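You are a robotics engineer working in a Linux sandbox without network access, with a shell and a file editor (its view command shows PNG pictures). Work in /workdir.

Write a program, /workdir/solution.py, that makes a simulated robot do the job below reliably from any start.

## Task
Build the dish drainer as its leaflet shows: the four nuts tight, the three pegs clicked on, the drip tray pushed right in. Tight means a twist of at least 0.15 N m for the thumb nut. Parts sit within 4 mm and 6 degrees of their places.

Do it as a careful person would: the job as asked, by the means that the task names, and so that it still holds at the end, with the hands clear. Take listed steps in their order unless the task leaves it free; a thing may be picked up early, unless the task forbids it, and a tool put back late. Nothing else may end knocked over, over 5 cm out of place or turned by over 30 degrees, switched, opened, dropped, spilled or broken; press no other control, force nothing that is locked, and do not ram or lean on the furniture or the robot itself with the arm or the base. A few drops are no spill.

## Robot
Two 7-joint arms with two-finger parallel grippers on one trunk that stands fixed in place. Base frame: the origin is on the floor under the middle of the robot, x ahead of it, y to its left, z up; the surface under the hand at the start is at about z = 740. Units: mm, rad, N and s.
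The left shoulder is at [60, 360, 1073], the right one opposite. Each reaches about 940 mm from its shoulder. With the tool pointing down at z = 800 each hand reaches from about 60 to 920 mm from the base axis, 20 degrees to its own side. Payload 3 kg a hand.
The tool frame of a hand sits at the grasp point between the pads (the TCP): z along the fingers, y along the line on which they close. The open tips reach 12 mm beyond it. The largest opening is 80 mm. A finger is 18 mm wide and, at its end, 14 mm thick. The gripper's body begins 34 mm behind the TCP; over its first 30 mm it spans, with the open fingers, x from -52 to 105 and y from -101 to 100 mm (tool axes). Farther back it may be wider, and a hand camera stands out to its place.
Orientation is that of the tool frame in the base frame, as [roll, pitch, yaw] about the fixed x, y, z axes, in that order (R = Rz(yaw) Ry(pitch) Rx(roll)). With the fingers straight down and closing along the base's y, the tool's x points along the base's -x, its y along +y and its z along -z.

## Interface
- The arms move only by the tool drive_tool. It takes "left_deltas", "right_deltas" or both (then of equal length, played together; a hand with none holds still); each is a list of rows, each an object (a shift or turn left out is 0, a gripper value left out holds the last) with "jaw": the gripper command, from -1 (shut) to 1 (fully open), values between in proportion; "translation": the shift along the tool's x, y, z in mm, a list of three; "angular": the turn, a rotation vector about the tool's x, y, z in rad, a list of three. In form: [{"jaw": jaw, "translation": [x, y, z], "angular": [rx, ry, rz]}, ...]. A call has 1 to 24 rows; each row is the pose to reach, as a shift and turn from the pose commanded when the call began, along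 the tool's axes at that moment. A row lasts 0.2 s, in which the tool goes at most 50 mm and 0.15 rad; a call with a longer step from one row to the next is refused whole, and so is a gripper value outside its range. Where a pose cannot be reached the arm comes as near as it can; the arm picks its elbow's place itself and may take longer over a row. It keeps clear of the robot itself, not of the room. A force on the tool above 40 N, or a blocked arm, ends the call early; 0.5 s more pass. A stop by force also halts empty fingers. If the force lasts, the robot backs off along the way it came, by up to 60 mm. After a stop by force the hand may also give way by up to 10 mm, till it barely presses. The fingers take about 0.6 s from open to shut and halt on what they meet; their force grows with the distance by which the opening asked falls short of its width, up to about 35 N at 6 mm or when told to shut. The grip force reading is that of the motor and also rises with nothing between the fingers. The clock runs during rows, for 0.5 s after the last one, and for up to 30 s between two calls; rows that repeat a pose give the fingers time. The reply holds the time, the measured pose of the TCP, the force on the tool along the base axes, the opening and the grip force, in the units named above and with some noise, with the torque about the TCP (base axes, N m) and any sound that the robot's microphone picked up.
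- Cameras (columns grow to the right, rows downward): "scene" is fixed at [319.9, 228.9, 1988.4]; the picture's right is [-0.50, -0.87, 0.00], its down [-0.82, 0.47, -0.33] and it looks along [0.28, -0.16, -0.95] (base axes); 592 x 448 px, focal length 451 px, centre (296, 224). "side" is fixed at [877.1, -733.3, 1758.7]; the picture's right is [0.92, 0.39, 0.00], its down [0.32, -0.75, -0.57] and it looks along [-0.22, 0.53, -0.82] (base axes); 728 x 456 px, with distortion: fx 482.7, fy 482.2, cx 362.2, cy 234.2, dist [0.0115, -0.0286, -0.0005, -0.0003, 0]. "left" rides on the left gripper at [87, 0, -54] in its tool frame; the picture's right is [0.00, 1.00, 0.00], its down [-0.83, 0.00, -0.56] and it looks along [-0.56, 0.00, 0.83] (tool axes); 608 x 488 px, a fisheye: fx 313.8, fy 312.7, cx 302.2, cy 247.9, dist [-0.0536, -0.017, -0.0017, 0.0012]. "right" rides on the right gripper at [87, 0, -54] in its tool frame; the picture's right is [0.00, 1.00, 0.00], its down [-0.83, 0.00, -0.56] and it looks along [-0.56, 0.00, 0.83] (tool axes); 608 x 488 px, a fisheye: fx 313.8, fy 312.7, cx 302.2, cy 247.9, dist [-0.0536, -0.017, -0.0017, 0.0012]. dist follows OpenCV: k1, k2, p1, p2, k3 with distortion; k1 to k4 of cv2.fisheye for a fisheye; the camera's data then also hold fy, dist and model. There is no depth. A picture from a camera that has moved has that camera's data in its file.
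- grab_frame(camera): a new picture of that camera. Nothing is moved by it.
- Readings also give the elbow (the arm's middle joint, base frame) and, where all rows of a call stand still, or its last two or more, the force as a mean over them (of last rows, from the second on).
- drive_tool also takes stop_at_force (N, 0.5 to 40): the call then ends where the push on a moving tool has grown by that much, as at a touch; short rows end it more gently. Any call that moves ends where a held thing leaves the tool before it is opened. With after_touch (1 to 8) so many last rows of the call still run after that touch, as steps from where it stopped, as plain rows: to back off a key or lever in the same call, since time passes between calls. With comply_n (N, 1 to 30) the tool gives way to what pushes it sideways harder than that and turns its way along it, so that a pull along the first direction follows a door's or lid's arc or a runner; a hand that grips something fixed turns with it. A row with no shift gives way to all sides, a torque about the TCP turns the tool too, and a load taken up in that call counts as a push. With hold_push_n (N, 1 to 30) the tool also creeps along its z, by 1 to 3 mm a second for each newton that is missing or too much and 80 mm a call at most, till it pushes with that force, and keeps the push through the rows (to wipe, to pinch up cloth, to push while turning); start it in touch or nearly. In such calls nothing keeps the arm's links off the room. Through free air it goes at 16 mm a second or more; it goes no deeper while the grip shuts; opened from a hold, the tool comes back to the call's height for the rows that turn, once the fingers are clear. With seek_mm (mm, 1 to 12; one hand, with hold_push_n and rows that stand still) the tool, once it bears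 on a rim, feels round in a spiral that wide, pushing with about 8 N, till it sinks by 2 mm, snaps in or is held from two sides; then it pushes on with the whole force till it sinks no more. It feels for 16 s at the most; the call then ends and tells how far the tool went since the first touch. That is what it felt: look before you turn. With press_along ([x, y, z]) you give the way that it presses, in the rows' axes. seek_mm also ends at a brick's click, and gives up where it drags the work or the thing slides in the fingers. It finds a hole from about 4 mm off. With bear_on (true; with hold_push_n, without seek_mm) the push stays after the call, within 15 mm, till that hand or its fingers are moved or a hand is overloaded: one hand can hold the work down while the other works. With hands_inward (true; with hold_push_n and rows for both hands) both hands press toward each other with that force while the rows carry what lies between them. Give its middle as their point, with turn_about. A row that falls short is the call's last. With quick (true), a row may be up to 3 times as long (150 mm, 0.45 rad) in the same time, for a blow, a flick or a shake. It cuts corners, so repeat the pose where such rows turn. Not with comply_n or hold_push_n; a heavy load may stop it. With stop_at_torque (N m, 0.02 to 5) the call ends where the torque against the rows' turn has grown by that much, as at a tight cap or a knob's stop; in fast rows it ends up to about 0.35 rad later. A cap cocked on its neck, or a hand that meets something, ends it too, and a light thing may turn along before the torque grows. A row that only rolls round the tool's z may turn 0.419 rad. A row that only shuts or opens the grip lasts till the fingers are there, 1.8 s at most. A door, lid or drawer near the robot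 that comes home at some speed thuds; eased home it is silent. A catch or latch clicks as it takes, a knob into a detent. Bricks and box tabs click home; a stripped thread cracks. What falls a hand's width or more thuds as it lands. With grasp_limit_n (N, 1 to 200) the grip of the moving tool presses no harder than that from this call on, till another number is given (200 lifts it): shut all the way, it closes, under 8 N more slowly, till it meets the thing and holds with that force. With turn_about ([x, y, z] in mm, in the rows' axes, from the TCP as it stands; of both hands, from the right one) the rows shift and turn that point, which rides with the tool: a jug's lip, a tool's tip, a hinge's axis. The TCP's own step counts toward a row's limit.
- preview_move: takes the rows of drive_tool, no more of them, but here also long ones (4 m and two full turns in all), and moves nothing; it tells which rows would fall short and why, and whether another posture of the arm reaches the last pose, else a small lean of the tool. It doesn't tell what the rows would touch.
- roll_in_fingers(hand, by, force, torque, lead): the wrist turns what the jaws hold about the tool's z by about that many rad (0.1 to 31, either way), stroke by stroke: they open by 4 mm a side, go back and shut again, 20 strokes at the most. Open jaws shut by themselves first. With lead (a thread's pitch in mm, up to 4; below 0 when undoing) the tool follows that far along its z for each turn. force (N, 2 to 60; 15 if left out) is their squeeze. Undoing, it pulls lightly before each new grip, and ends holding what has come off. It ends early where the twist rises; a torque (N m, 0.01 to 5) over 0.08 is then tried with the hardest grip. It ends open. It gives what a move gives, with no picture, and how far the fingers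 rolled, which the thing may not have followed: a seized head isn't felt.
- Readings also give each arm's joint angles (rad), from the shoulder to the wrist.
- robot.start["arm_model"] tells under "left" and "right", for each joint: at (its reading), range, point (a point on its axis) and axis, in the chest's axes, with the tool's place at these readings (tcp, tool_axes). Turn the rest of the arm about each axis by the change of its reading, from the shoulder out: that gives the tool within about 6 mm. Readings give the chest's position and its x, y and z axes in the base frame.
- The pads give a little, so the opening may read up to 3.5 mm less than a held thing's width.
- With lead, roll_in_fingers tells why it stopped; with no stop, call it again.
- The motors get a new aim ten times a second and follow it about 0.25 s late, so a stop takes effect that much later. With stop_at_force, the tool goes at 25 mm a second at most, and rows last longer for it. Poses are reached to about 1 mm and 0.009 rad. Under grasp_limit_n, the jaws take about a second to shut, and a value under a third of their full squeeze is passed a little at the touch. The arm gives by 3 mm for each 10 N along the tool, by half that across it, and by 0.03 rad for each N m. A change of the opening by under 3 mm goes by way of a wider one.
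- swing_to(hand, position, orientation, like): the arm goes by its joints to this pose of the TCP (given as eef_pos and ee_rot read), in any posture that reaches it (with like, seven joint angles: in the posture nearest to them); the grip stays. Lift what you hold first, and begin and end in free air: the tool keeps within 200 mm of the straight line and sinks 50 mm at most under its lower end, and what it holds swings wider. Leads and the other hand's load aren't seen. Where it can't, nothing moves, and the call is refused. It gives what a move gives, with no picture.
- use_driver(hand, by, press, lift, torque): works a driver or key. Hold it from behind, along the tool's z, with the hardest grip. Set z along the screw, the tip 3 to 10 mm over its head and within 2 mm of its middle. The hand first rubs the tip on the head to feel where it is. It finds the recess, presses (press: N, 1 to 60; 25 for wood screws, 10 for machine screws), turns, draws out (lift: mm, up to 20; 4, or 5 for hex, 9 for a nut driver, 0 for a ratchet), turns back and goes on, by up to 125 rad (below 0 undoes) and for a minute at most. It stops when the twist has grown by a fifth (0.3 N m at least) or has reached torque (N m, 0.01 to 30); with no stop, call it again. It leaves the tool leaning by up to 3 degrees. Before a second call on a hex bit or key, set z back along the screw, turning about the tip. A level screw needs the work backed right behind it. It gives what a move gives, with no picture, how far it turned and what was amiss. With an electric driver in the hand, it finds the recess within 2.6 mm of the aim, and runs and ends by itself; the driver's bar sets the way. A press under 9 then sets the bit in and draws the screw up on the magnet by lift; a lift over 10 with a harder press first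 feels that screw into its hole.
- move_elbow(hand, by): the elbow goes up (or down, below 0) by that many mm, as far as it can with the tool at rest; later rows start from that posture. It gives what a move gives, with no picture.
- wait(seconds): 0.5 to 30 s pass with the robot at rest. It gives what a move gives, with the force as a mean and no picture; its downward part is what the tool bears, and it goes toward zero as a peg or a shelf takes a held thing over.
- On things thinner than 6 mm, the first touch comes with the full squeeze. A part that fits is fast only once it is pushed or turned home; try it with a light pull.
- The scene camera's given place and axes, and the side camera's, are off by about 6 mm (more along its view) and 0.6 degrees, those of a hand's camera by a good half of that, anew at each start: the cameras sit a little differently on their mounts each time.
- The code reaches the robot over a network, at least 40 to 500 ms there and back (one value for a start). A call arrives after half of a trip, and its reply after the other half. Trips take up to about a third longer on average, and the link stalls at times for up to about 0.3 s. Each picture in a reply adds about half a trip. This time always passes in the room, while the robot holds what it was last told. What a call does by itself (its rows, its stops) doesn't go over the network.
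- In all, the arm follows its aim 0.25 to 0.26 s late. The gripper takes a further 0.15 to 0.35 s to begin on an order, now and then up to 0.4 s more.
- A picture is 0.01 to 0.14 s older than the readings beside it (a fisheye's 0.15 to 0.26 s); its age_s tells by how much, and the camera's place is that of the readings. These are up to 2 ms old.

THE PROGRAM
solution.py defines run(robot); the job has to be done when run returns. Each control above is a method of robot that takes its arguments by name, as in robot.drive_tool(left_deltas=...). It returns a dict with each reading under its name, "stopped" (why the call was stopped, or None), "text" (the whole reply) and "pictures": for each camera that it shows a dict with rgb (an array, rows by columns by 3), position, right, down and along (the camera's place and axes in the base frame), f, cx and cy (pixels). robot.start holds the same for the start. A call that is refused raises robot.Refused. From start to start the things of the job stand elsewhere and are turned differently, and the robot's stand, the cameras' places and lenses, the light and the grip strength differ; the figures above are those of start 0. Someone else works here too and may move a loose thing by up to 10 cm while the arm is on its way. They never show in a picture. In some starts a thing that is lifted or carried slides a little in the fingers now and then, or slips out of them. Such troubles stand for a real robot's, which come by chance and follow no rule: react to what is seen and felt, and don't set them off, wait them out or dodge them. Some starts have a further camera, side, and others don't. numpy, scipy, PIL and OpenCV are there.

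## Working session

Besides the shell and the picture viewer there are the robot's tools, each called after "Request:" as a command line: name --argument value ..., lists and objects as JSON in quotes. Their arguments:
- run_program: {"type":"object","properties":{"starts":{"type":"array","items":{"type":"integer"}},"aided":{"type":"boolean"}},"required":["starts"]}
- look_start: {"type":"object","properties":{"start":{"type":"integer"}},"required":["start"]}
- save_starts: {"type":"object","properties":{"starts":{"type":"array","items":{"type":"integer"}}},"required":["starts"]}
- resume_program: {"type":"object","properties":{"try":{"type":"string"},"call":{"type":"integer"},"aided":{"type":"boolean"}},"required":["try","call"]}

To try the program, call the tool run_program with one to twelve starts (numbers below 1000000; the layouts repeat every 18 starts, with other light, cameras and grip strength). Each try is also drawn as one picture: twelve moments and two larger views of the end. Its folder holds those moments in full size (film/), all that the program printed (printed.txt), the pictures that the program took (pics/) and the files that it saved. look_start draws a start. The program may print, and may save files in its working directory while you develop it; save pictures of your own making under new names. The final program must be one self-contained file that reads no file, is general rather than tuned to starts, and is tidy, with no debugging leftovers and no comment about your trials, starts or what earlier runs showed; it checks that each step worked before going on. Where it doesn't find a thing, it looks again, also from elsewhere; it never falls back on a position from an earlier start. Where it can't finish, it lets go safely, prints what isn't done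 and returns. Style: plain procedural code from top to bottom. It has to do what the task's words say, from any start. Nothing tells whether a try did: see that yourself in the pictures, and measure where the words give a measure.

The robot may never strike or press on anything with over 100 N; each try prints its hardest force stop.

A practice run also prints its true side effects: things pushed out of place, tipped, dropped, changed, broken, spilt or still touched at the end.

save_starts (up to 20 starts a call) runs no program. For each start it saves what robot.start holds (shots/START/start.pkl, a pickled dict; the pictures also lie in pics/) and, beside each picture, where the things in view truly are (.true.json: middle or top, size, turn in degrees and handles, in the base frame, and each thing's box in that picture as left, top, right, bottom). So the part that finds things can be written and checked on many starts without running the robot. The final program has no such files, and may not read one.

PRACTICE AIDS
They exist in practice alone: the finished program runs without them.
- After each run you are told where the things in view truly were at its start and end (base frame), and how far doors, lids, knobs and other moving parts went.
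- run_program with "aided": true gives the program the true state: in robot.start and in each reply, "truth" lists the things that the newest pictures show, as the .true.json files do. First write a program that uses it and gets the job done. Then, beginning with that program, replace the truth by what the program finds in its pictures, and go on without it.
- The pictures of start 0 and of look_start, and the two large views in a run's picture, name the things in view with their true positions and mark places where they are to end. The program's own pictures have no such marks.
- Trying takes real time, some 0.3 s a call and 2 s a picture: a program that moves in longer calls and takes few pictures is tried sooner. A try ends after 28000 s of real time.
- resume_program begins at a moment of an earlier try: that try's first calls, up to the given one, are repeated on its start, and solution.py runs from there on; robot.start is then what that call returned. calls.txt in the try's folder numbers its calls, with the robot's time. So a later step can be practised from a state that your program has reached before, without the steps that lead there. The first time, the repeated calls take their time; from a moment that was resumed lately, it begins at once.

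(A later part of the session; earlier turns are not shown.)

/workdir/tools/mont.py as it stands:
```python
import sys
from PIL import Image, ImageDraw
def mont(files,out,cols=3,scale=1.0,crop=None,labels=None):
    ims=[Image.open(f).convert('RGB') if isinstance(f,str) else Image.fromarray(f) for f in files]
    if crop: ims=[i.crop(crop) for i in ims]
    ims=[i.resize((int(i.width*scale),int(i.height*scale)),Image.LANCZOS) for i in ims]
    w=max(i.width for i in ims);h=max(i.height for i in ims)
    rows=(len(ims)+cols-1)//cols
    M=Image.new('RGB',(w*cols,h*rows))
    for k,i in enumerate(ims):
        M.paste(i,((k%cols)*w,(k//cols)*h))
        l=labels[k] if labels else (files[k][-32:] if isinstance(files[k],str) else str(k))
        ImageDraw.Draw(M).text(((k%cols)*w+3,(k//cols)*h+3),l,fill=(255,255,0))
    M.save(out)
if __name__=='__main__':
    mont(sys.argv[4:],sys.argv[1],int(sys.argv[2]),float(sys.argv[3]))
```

View /workdir/view/a.png

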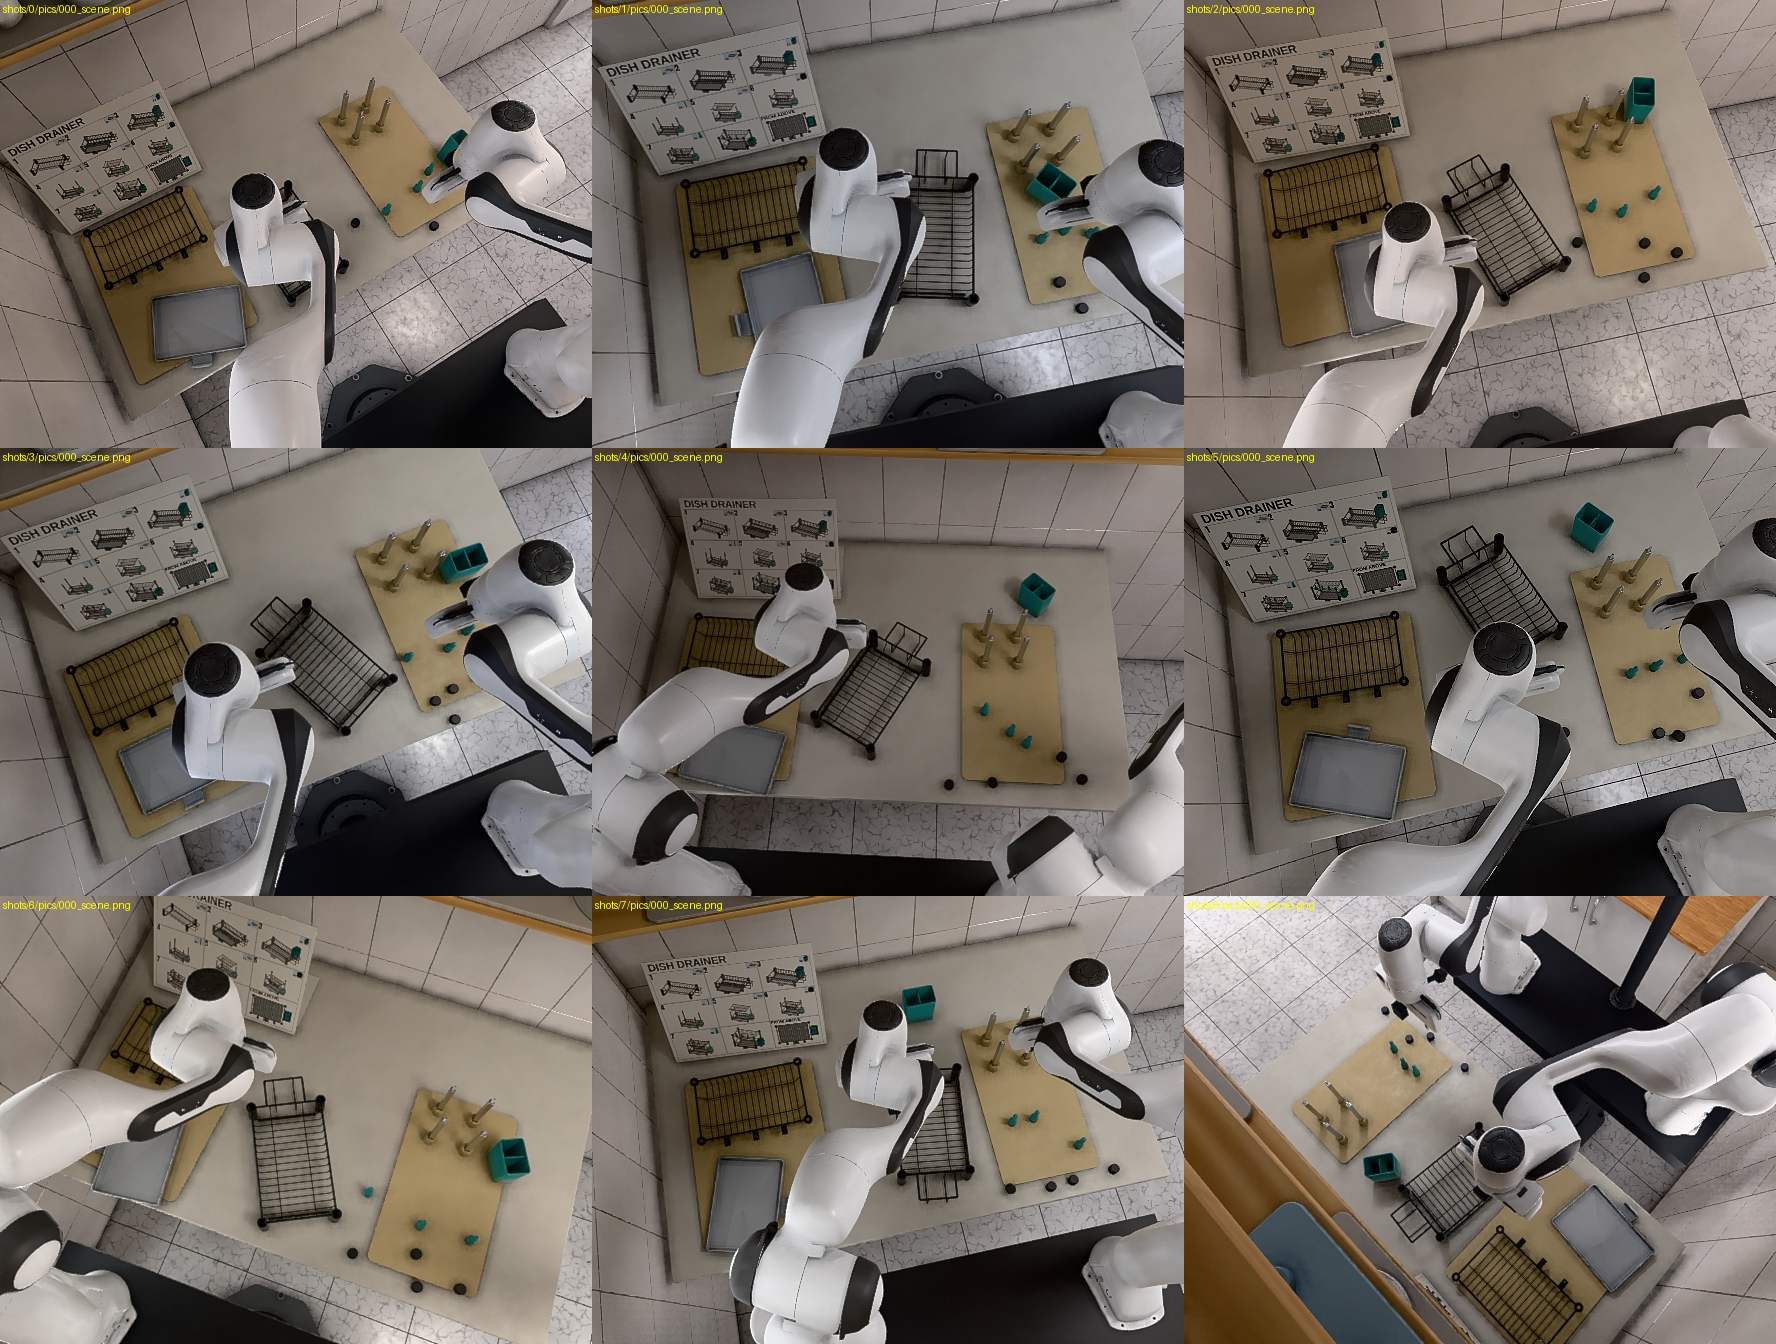

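View /workdir/view/b.png

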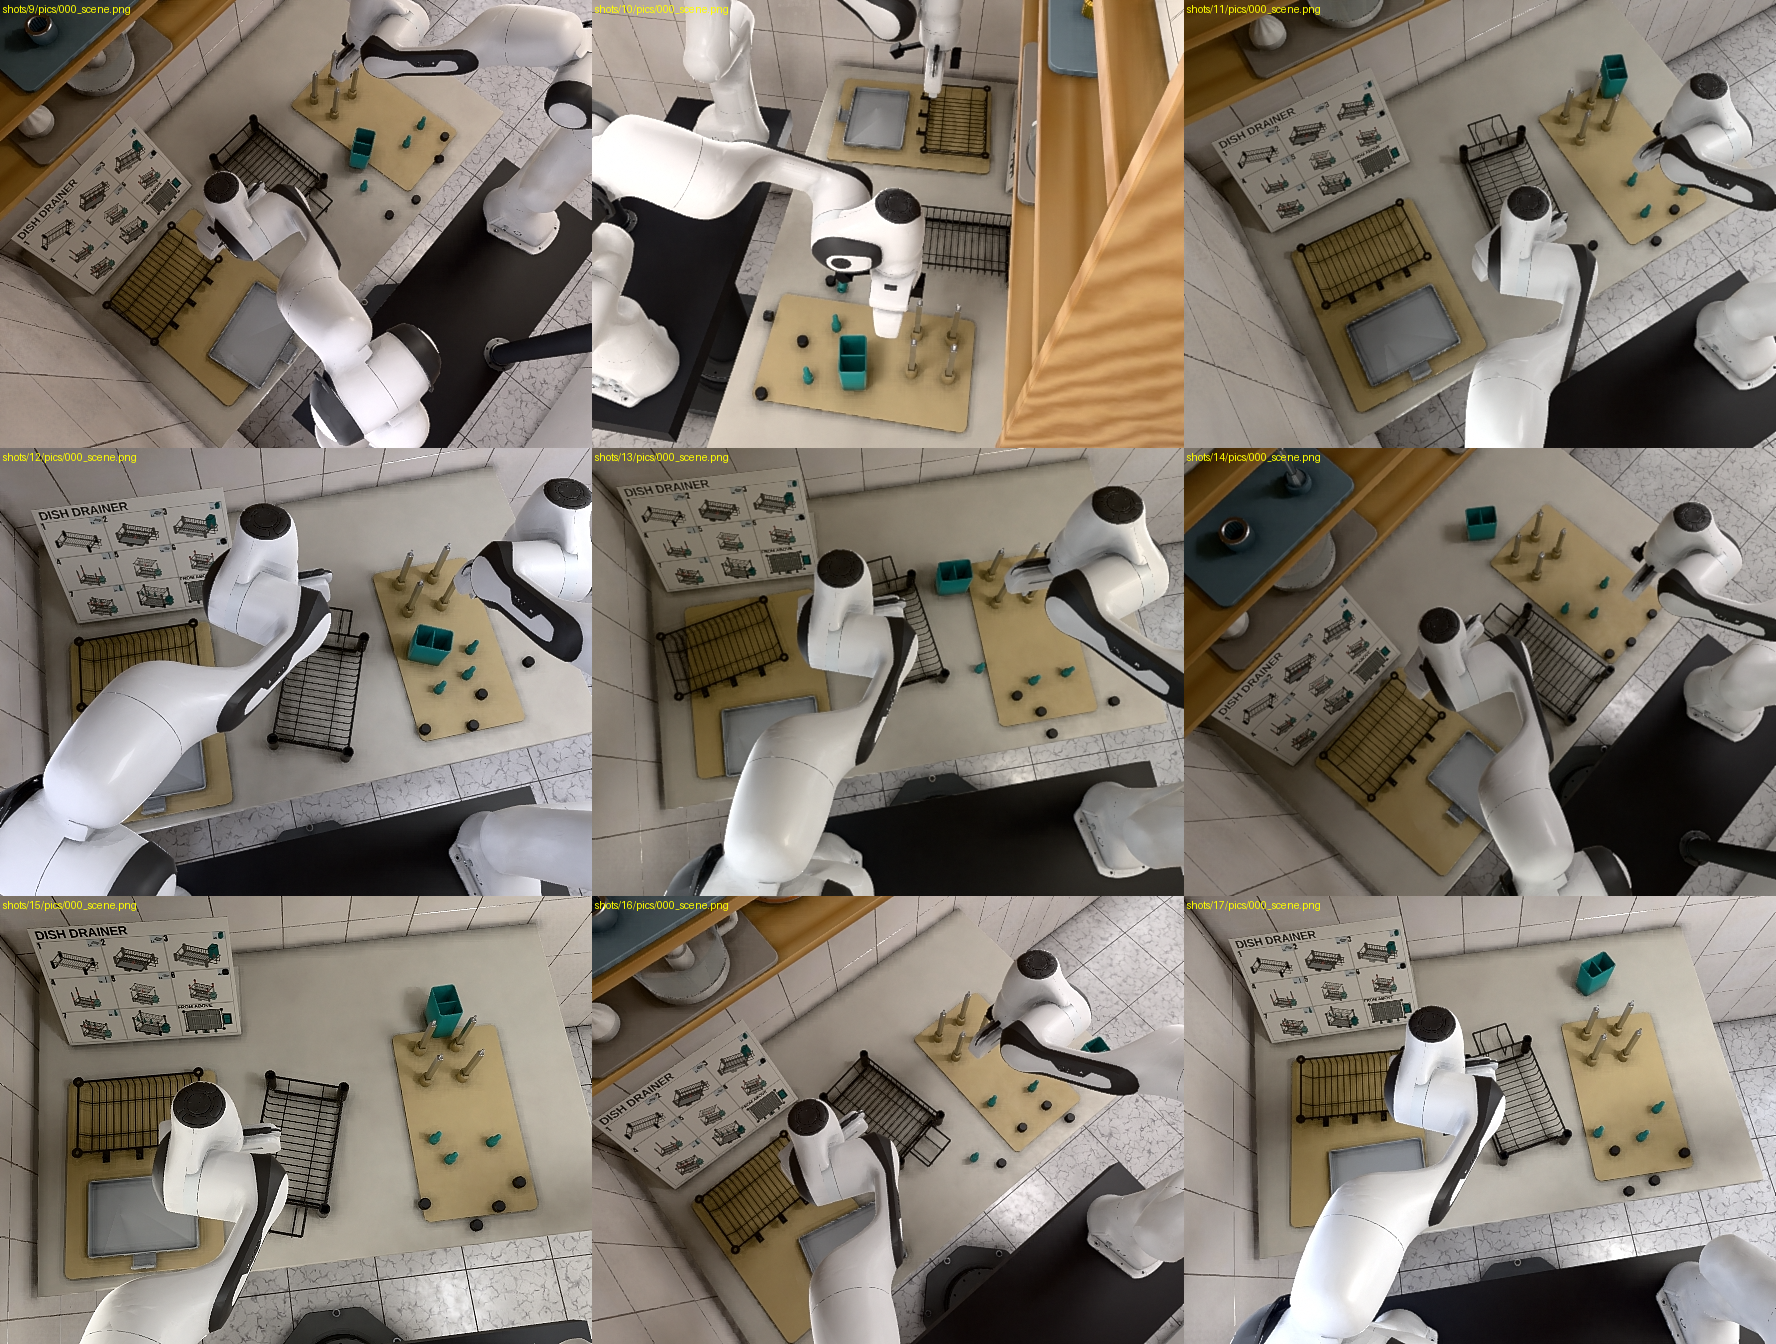

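```bash
cd /workdir; python3 - <<'E'
from PIL import Image
im=Image.open('shots/15/pics/000_scene.png').crop((10,0,260,160)).resize((1500,960),Image.LANCZOS); im.save('view/a.png')
import json,numpy as np
c=json.load(open('shots/15/pics/000_scene.json'));print(c)
def ray(u,v):
    d=np.array(c['along'])+np.array(c['right'])*(u-c['cx'])/c['f']+np.array(c['down'])*(v-c['cy'])/c['f'];return d
for (u,v) in [(66,152),(244,140)]:
    d=ray(u,v);p=np.array(c['position']);print(p+d*(740-p[2])/d[2])
for (u,v) in [(21,8),(233,2)]:
    d=ray(u,v);p=np.array(c['position'])
    for z in (900,950,1000,1040): print(p+d*(z-p[2])/d[2])
E
```

```text
{'position': [290.2, 125.8, 2058.8], 'right': [-0.1118, -0.9937, 0.0], 'down': [-0.9568, 0.1077, -0.27], 'along': [0.2683, -0.0302, -0.9629], 'f': 580.2, 'cx': 296.0, 'cy': 224.0, 'age_s': 0.076}
[902.28563013 622.94632494 740.        ]
[885.27136107 187.56662258 740.        ]
[1200.5600008   664.21906052  900.        ]
[1161.27971081  640.98730954  950.        ]
[1121.99942082  617.75555857 1000.        ]
[1090.57518883  599.17015779 1040.        ]
[1161.78548502  174.99193614  900.        ]
[1124.17824111  172.86939833  950.        ]
[1086.57099719  170.74686053 1000.        ]
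[1056.48520206  169.04883029 1040.        ]
```

View /workdir/view/a.png

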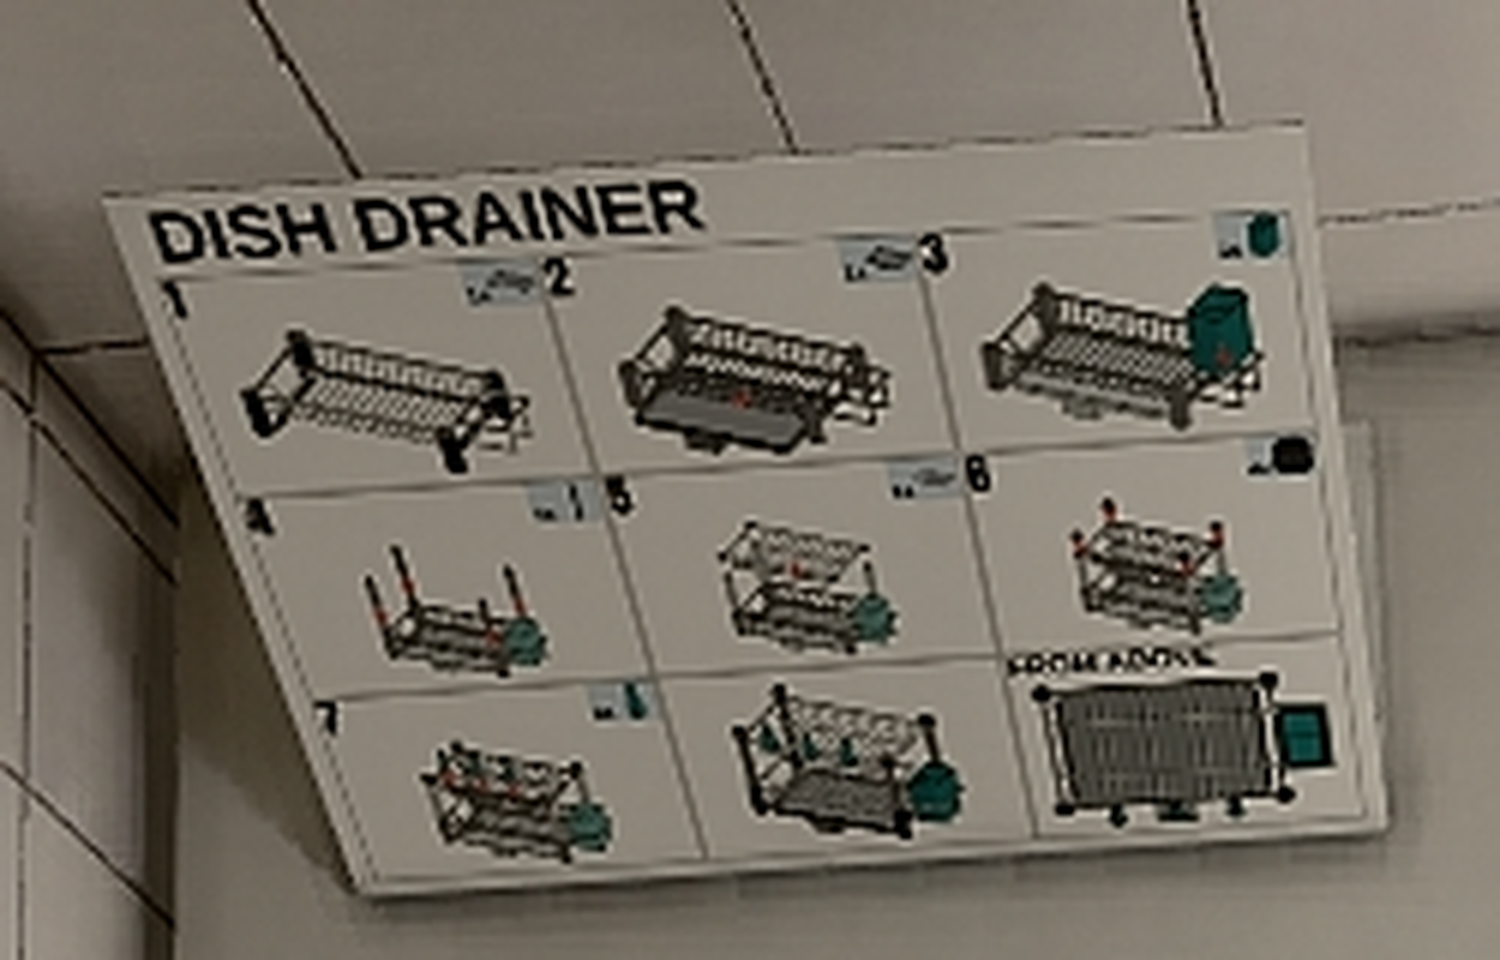

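Request:
look_start --start 15

```text
time_s: 0.0
left_eef_pos: [543.6, 219.2, 1052.1]
left_ee_rot: [3.142, 0.0, -3.142]
left_wrist_force: [-0.3, -0.3, -0.4]
left_moment: [0.01, 0.0, -0.01]
left_gripper_width: 79.8
left_finger_force: 0.0
left_joint angles: [0.164, -0.11, 0.117, 2.248, 0.016, 1.004, 0.272]
left_elbow: [105.4, 341.5, 1395.3]
right_eef_pos: [344.5, -668.6, 1010.3]
right_ee_rot: [-3.142, 0.0, -3.141]
right_wrist_force: [-0.8, -0.7, -0.4]
right_moment: [0.0, -0.02, 0.02]
right_gripper_width: 79.9
right_finger_force: 0.0
right_joint angles: [-0.838, -0.305, 0.012, 2.569, 0.005, 0.878, -0.831]
right_elbow: [49.2, -347.3, 1397.9]
chest position: [0.1, -0.1, 1073.1]
chest axes: [[1.0, 0.0004, 0.0], [-0.0004, 1.0, 0.0], [0.0, 0.0, 1.0]]
pictures: runs/002_start15/pics/000_scene.png, runs/002_start15/pics/000_right.png, runs/002_start15/pics/000_left.png, runs/002_start15/pics/000_side.png
```

View /workdir/runs/002_start15/pics/000_side.png

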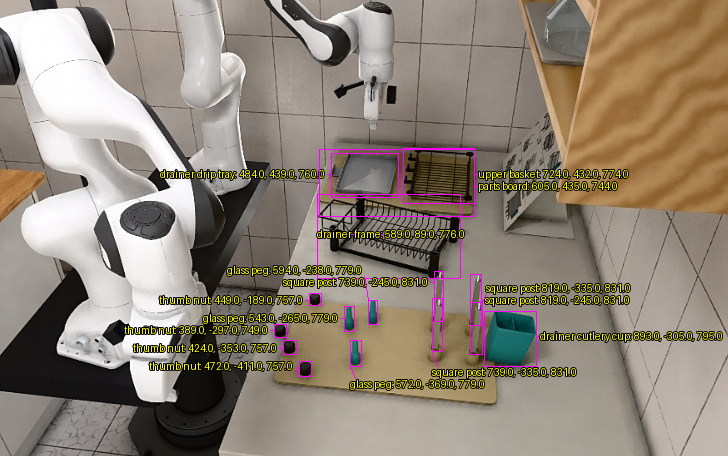

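```bash
cd /workdir; mkdir -p src; cat > src/base0.py <<'E'
import numpy as np, cv2, pickle, time
from scipy.spatial.transform import Rotation as Rot

def Rz(a):
    c,s=np.cos(a),np.sin(a); return np.array([[c,-s,0],[s,c,0],[0,0,1.]])
def Ry(a):
    c,s=np.cos(a),np.sin(a); return np.array([[c,0,s],[0,1.,0],[-s,0,c]])
def Rx(a):
    c,s=np.cos(a),np.sin(a); return np.array([[1.,0,0],[0,c,-s],[0,s,c]])
DOWN=np.diag([-1.,1,-1])
S={}
def init(robot):
    S['robot']=robot; S['last']=robot.start; S['cmd']={}
    for h in('left','right'): S['cmd'][h]=pose(h)
    S['n']=0
def pose(h):
    r=S['last']; return np.array(r[h+'_eef_pos'],float), Rot.from_euler('xyz',r[h+'_ee_rot']).as_matrix()
def move(h,p,R,jaw=None,step=45,astep=0.14,hold=0,**kw):
    p=np.array(p,float)
    while True:
        p0,R0=pose(h)
        d=R0.T@(p-p0); w=Rot.from_matrix(R0.T@R).as_rotvec()
        n=max(1,int(np.ceil(max(np.linalg.norm(d)/step,np.linalg.norm(w)/astep))))
        m=min(n,24-hold)
        rows=[{'translation':list(d*(i+1)/n),'angular':list(w*(i+1)/n)} for i in range(m)]
        if m==n: rows+= [dict(rows[-1]) for _ in range(hold)]
        if jaw is not None:
            for r in rows: r['jaw']=jaw
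        r=S['robot'].drive_tool(**{h+'_deltas':rows},**kw); S['last']=r
        if r['stopped'] or m==n:
            if r['stopped']: print('STOP',r['stopped'])
            return r
def snap(cam,name=None):
    r=S['robot'].grab_frame(camera=cam)
    pic=r['pictures'][cam]
    S['n']+=1
    with open(f"snap_{S['n']:03d}_{name or cam}.pkl",'wb') as f: pickle.dump({'pic':pic,'read':{k:v for k,v in S['last'].items() if k not in('pictures',)},'truth':r.get('truth')},f)
    return pic
CAMT=np.array([87.,0,-54])
def cam_pose_at(target,dist,yaw=0,pitch=0.):
    """tool pose whose camera looks at target; pitch 0 = tool down; pitch 0.597 = camera straight down"""
    R=Rz(yaw)@Ry(pitch)@DOWN
    al=R@np.array([-0.5619,0,0.8273])
    c=np.array(target)-al*dist
    return c-R@CAMT,R
E
cat > /tmp/m.py <<'E'
def run(robot):
    init(robot)
    print([k for k in robot.start])
    r=robot.grab_frame(camera='left'); print(r.keys()); print(r['text'])
    t=time.time()
    # leaflet
    for (x,y,z) in [(1000,405,850)]:
        p,R=cam_pose_at((x,y,z),330,0,-0.25); print(p); r=move('left',p,R,hold=2); print(r['text']); print(r.get('pictures',{}).keys()); snap('left')
    for (x,z) in [(1050,905),(990,845),(930,790)]:
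        for y in (540,405,270):
            p,R=cam_pose_at((x,y,z),190,0,-0.25); r=move('left',p,R,hold=2); print(p,r['left_eef_pos'],r['left_ee_rot']); snap('left')
    p,R=cam_pose_at((1000,405,850),400,0,-0.25); r=move('left',p,R,hold=2)
    print(time.time()-t)
E
cat src/base0.py /tmp/m.py > solution.py
```

```text
(no output)
```

Request:
run_program --starts '[15]' --aided true

```text
start 15: the program ran to its end; ended at 25 s after 22 calls; force stops 0; side effects: none; picture: runs/003_start15/film.png
truly, at the start (base frame, mm): drainer frame middle [589.0, 89.0, 776.0], turned 163.0 degrees; drainer drip tray middle [484.0, 439.0, 760.0], turned -92.0 degrees; square post middle [739.0, -245.0, 831.0], turned -90.0 degrees; square post middle [739.0, -335.0, 831.0], turned -90.0 degrees; square post middle [819.0, -245.0, 831.0], turned -90.0 degrees; square post middle [819.0, -335.0, 831.0], turned -90.0 degrees; upper basket middle [724.0, 432.0, 774.0], turned -92.0 degrees; drainer cutlery cup middle [893.0, -305.0, 795.0], turned -88.0 degrees; thumb nut middle [449.0, -189.0, 757.0], turned 134.0 degrees; thumb nut middle [389.0, -297.0, 749.0], turned -64.0 degrees; thumb nut middle [424.0, -353.0, 757.0], turned 46.0 degrees; thumb nut middle [472.0, -411.0, 757.0], turned 116.0 degrees; glass peg middle [594.0, -238.0, 779.0], turned -5.0 degrees; glass peg middle [543.0, -265.0, 779.0], turned 167.0 degrees; glass peg middle [572.0, -369.0, 779.0], turned -94.0 degrees; parts board middle [605.0, 435.0, 744.0], turned -92.0 degrees
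truly, at the end (base frame, mm): drainer frame middle [589.0, 89.0, 776.0], turned 163.0 degrees; drainer drip tray middle [484.0, 439.0, 760.0], turned -92.0 degrees; square post middle [739.0, -245.0, 831.0], turned -90.0 degrees; square post middle [739.0, -335.0, 831.0], turned -90.0 degrees; square post middle [819.0, -245.0, 831.0], turned -90.0 degrees; square post middle [819.0, -335.0, 831.0], turned -90.0 degrees; upper basket middle [724.0, 432.0, 774.0], turned -92.0 degrees; drainer cutlery cup middle [893.0, -305.0, 795.0], turned -88.0 degrees; thumb nut middle [449.0, -189.0, 757.0], turned 134.0 degrees; thumb nut middle [389.0, -297.0, 749.0], turned -64.0 degrees; thumb nut middle [424.0, -353.0, 757.0], turned 46.0 degrees; thumb nut middle [472.0, -411.0, 757.0], turned 116.0 degrees; glass peg middle [594.0, -238.0, 779.0], turned -5.0 degrees; glass peg middle [543.0, -265.0, 779.0], turned 167.0 degrees; glass peg middle [572.0, -369.0, 779.0], turned -94.0 degrees; dish drainer leaflet middle [1021.0, 388.0, 873.0], turned -93.0 degrees
['stopped', 'text', 'time_s', 'left_eef_pos', 'left_ee_rot', 'left_wrist_force', 'left_moment', 'left_gripper_width', 'left_finger_force', 'left_joint angles', 'left_elbow', 'right_eef_pos', 'right_ee_rot', 'right_wrist_force', 'right_moment', 'right_gripper_width', 'right_finger_force', 'right_joint angles', 'right_elbow', 'chest position', 'chest axes', 'truth', 'pictures', 'arm_model']
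dict_keys(['stopped', 'text', 'taken', 'truth', 'pictures'])
taken
[ 850.44916336  405.         1037.84931107]
time_s: 3.3
left_eef_pos: [850.3, 406.1, 1038.7]
left_ee_rot: [3.141, 0.248, 3.14]
left_wrist_force: [-0.9, 0.0, 0.3]
left_mean force: [0.47, 0.2, 0.36]
left_moment: [0.0, -0.04, -0.01]
left_gripper_width: 79.8
left_finger_force: 0.1
left_joint angles: [-0.056, 0.695, -0.007, 1.204, 0.023, 0.997, -0.073]
left_elbow: [324.7, 375.8, 1263.2]
right_eef_pos: [344.2, -668.7, 1010.3]
right_ee_rot: [-3.142, 0.0, -3.141]
right_wrist_force: [-0.5, 0.7, -0.5]
right_mean force: [-0.07, 0.18, -0.07]
right_moment: [0.01, -0.03, -0.02]
right_gripper_width: 79.9
right_finger_force: 0.0
right_joint angles: [-0.838, -0.305, 0.012, 2.569, 0.005, 0.878, -0.831]
right_elbow: [49.2, -347.3, 1397.9]
left joints allow a turn about the tool's z of: [3.84, -2.269]
chest position: [0.1, -0.1, 1073.1]
chest axes: [[1.0, 0.0, 0.0], [0.0, 1.0, 0.0], [0.0, 0.0, 1.0]]
dict_keys([])
[1005.32444929  540.         1000.09021642] [898.6, 448.4, 1026.7] [-3.141, 0.251, 3.14]
[1005.32444929  405.         1000.09021642] [898.5, 448.5, 1026.7] [-3.141, 0.251, 3.14]
[1005.32444929  270.         1000.09021642] [898.9, 444.8, 1025.7] [-3.141, 0.25, 3.14]
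[945.32444929 540.         940.09021642] [899.7, 447.4, 1023.6] [-3.141, 0.253, 3.14]
[945.32444929 405.         940.09021642] [901.5, 445.2, 1018.2] [3.14, 0.255, 3.14]
[945.32444929 270.         940.09021642] [905.1, 420.2, 1005.7] [3.14, 0.253, 3.142]
[885.32444929 540.         885.09021642] [885.8, 537.0, 885.4] [3.141, 0.253, 3.14]
[885.32444929 405.         885.09021642] [883.3, 406.8, 886.8] [-3.141, 0.246, 3.14]
[885.32444929 270.         885.09021642] [886.7, 269.9, 884.9] [-3.141, 0.248, -3.142]
37.90924668312073
```

```bash
cd /workdir; ls runs/003_start15 runs/003_start15/pics; cat runs/003_start15/calls.txt | head -30; ls; python3 - <<'E'
import glob,sys
sys.path.insert(0,'tools')
from mont import mont
from PIL import Image
import numpy as np
fs=sorted(glob.glob('runs/003_start15/pics/*left.png'))
print(fs)
ims=[np.array(Image.open(f).rotate(180)) for f in fs]
mont([ims[i] for i in (2,3,-4,-3,-2,-1)],'view/a.png',3,1.0)
E
```

```text
runs/003_start15:
calls.txt
film
film.png
pics
printed.txt
snap_001_left.pkl
snap_002_left.pkl
snap_003_left.pkl
snap_004_left.pkl
snap_005_left.pkl
snap_006_left.pkl
snap_007_left.pkl
snap_008_left.pkl
snap_009_left.pkl
snap_010_left.pkl
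solution.py

runs/003_start15/pics:
000_left.json
000_left.png
000_right.json
000_right.png
000_scene.json
000_scene.png
000_side.json
000_side.png
001_left.json
001_left.png
003_left.json
003_left.png
006_left.json
006_left.png
008_left.json
008_left.png
010_left.json
010_left.png
012_left.json
012_left.png
015_left.json
015_left.png
017_left.json
017_left.png
020_left.json
020_left.png
022_left.json
022_left.png
024_left.json
024_left.png
1 0.3 s grab_frame
2 3.3 s drive_tool
3 3.7 s grab_frame
4 5.3 s drive_tool
5 5.7 s grab_frame
6 6.9 s drive_tool
7 7.4 s grab_frame
8 8.8 s drive_tool
9 9.1 s grab_frame
10 10.4 s drive_tool
11 10.7 s grab_frame
12 11.9 s drive_tool
13 12.2 s grab_frame
14 13.5 s drive_tool
15 13.9 s grab_frame
16 16.3 s drive_tool
17 16.7 s grab_frame
18 18.9 s drive_tool
19 19.2 s grab_frame
20 21.4 s drive_tool
21 21.8 s grab_frame
22 24.4 s drive_tool
pics
runs
shots
solution.py
src
start0
tools
view
['runs/003_start15/pics/000_left.png', 'runs/003_start15/pics/001_left.png', 'runs/003_start15/pics/003_left.png', 'runs/003_start15/pics/006_left.png', 'runs/003_start15/pics/008_left.png', 'runs/003_start15/pics/010_left.png', 'runs/003_start15/pics/012_left.png', 'runs/003_start15/pics/015_left.png', 'runs/003_start15/pics/017_left.png', 'runs/003_start15/pics/020_left.png', 'runs/003_start15/pics/022_left.png', 'runs/003_start15/pics/024_left.png']
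```

View /workdir/view/a.png

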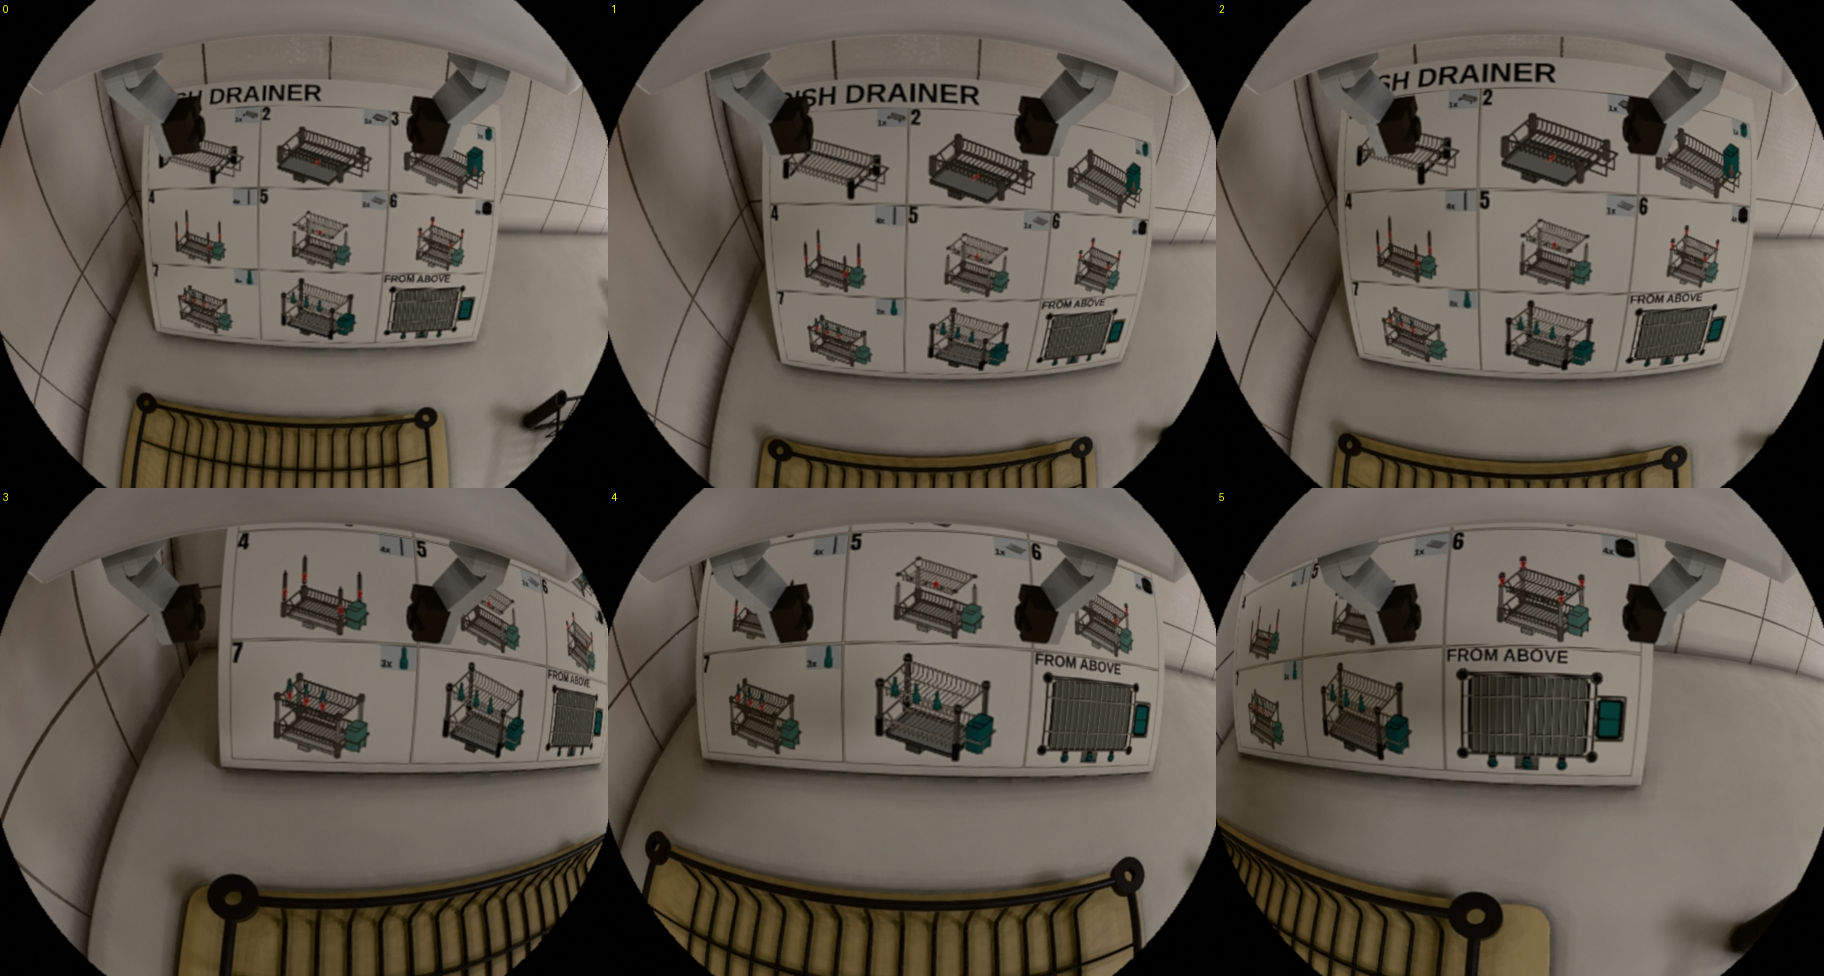

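```bash
cd /workdir; python3 - <<'E'
import glob,sys
sys.path.insert(0,'tools')
from mont import mont
from PIL import Image, ImageOps
import numpy as np
fs=sorted(glob.glob('runs/003_start15/pics/*left.png'))
ims=[Image.open(f).rotate(180) for f in fs]
def c(i,b): return np.array(ImageOps.autocontrast(ims[i].crop(b)).resize((800,600),Image.LANCZOS))
mont([c(-4,(260,100,420,220)),c(-4,(440,105,600,225)),c(-2,(240,160,400,280)),c(-1,(230,160,410,295))],'view/a.png',2,1.0)
E
python3 tools/mont.py view/b.png 6 0.55 shots/{0..17}/pics/000_right.png
```

```text
(no output)
```

View /workdir/view/a.png

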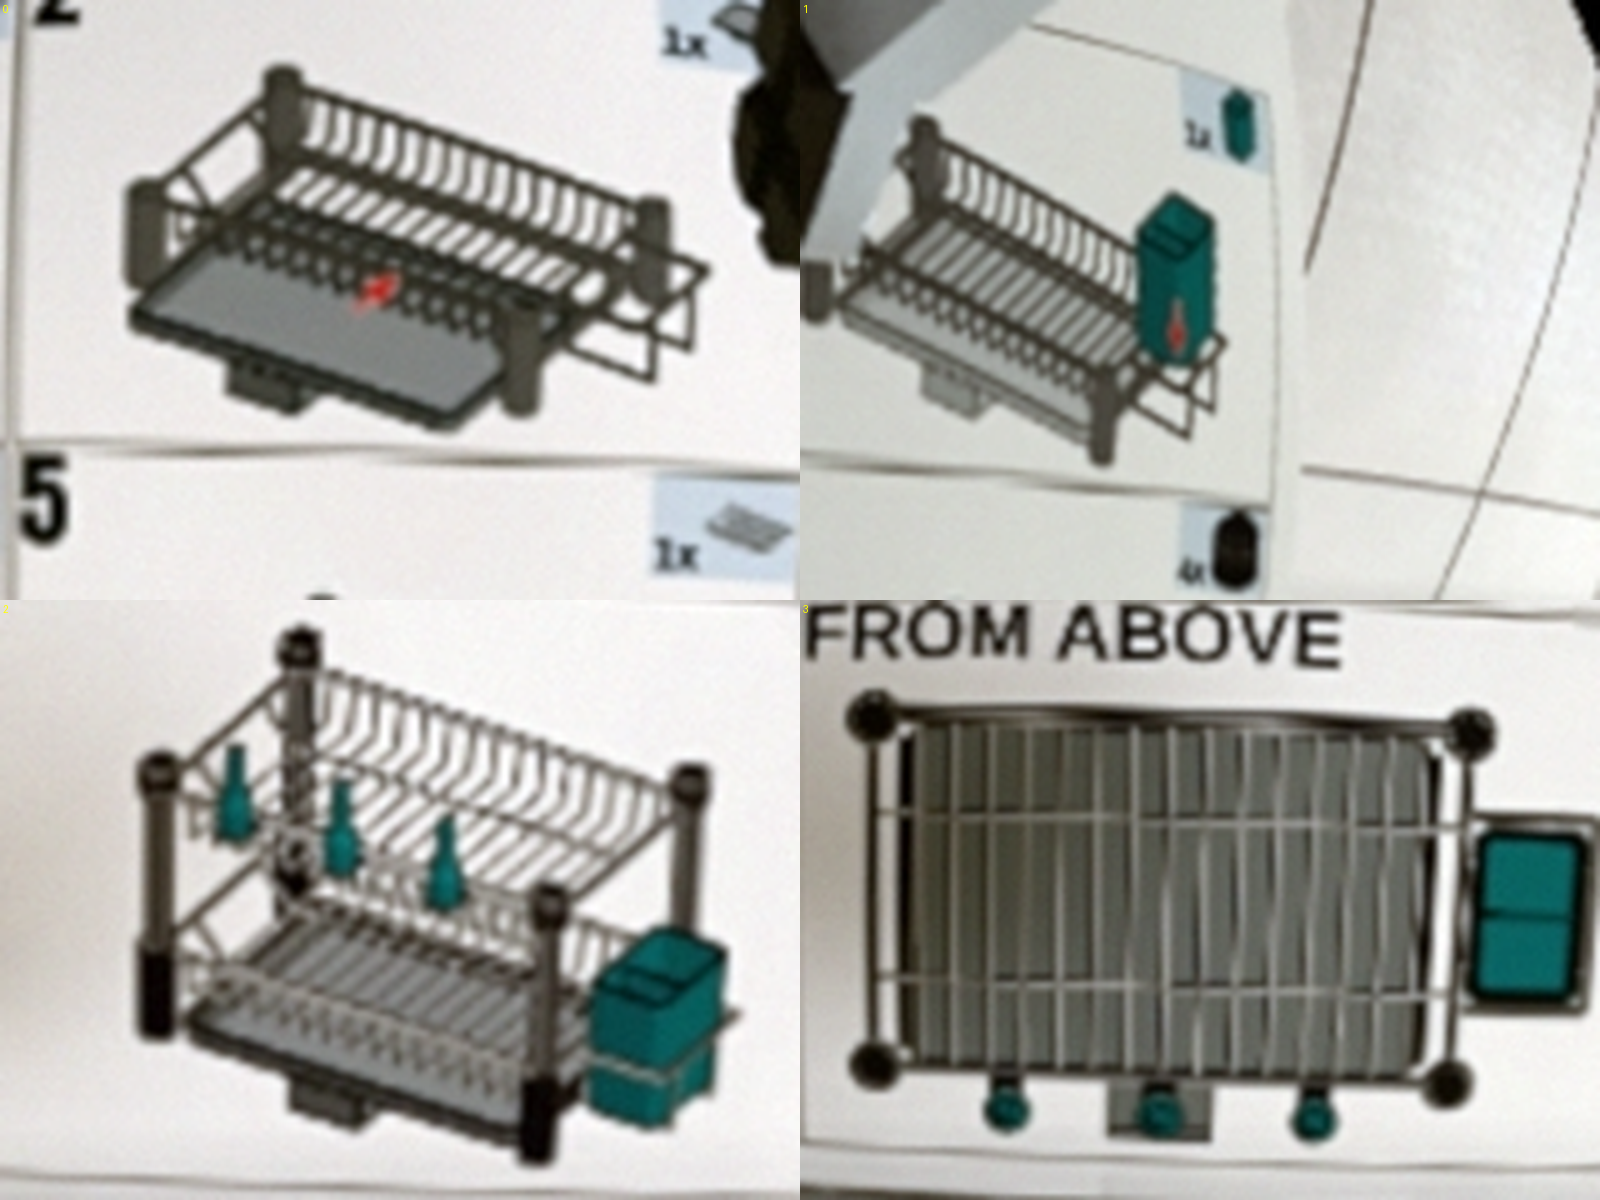

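View /workdir/view/b.png

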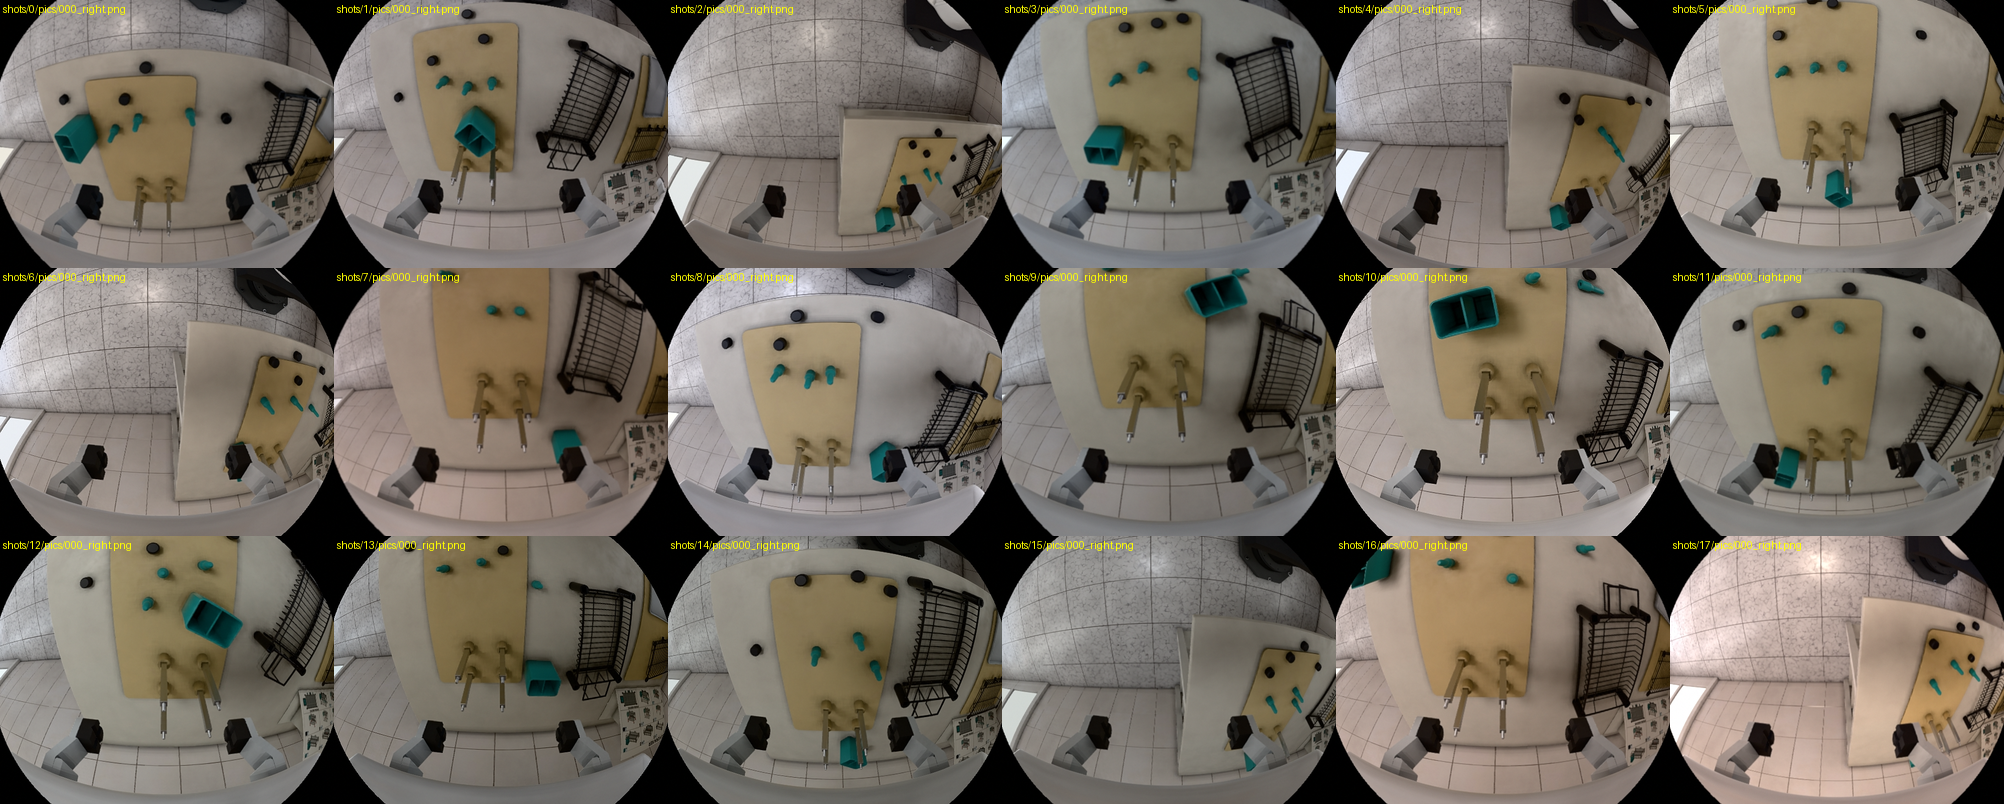

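```bash
cd /workdir; cat > /tmp/m.py <<'E'
def view(h,t,d,yaw,pitch,name,zmin=0):
    p,R=cam_pose_at(t,d,np.radians(yaw),np.radians(pitch))
    p0,R0=pose(h)
    if np.linalg.norm(p-p0)>120 or Rot.from_matrix(R0.T@R).magnitude()>0.6:
        zz=max(p0[2],p[2],zmin)
        if zz>p0[2]+5: move(h,[p0[0],p0[1],zz],R0)
        if zz>p[2]+5: move(h,[p[0],p[1],zz],R)
    r=move(h,p,R,hold=2); print(name,p.round(),r[h+'_eef_pos'],r[h+'_joint angles']); snap(h,name)
def run(robot):
    init(robot)
    L='left';Rr='right'
    # tray and basket
    view(L,(415,489,760),330,0,34,'tray_top')
    view(L,(415,489,760),240,0,0,'tray_a')
    view(L,(310,492,760),160,0,0,'tray_handle')
    view(L,(310,492,760),160,60,0,'tray_handle2')
    view(L,(310,492,760),170,90,0,'tray_handle3')
    view(L,(655,499,780),300,0,25,'basket_top',930)
    view(L,(560,499,790),170,0,0,'basket_tabs')
    view(L,(560,430,790),140,0,-20,'basket_tabs2')
    view(L,(580,400,790),170,60,0,'basket_tabs3')
    view(L,(655,400,790),220,90,0,'basket_end')
    view(L,(700,56,790),330,0,10,'frame_top',950)
    view(L,(600,56,790),220,0,0,'frame_a')
    view(L,(570,140,810),130,0,10,'frame_sock')
    view(L,(580,56,770),200,0,-30,'frame_end')
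    view(L,(700,130,780),220,-60,0,'frame_back',930)
    view(L,(700,130,780),220,-90,0,'frame_back2')
    move(L,(450,400,1050),DOWN)
    view(Rr,(680,-30,780),240,60,0,'frame_front',1000)
    view(Rr,(600,-30,770),170,45,-20,'frame_front2')
    view(Rr,(840,40,790),200,40,-15,'frame_holder',1000)
    view(Rr,(640,-195,900),140,0,0,'post_a',1000)
    view(Rr,(640,-195,860),190,0,-35,'post_b')
    view(Rr,(517,-305,840),170,0,20,'cup_a',1000)
    view(Rr,(517,-305,800),220,0,-10,'cup_b')
    view(Rr,(456,-205,790),140,0,0,'peg_a',950)
    view(Rr,(447,-78,750),130,0,0,'peg_lying',900)
    view(Rr,(447,-78,750),130,-70,0,'peg_lying2',900)
    view(Rr,(447,-78,750),130,70,0,'peg_lying3',900)
    view(Rr,(389,-253,760),130,0,0,'nut_a',900)
    view(Rr,(294,-202,753),130,0,0,'nut_side',900)
    view(Rr,(294,-202,753),130,70,0,'nut_side2',900)
    view(Rr,(294,-202,753),130,-70,0,'nut_side3',900)
    snap('side');snap('scene')
E
cat src/base0.py /tmp/m.py > solution.py
```

```text
(no output)
```

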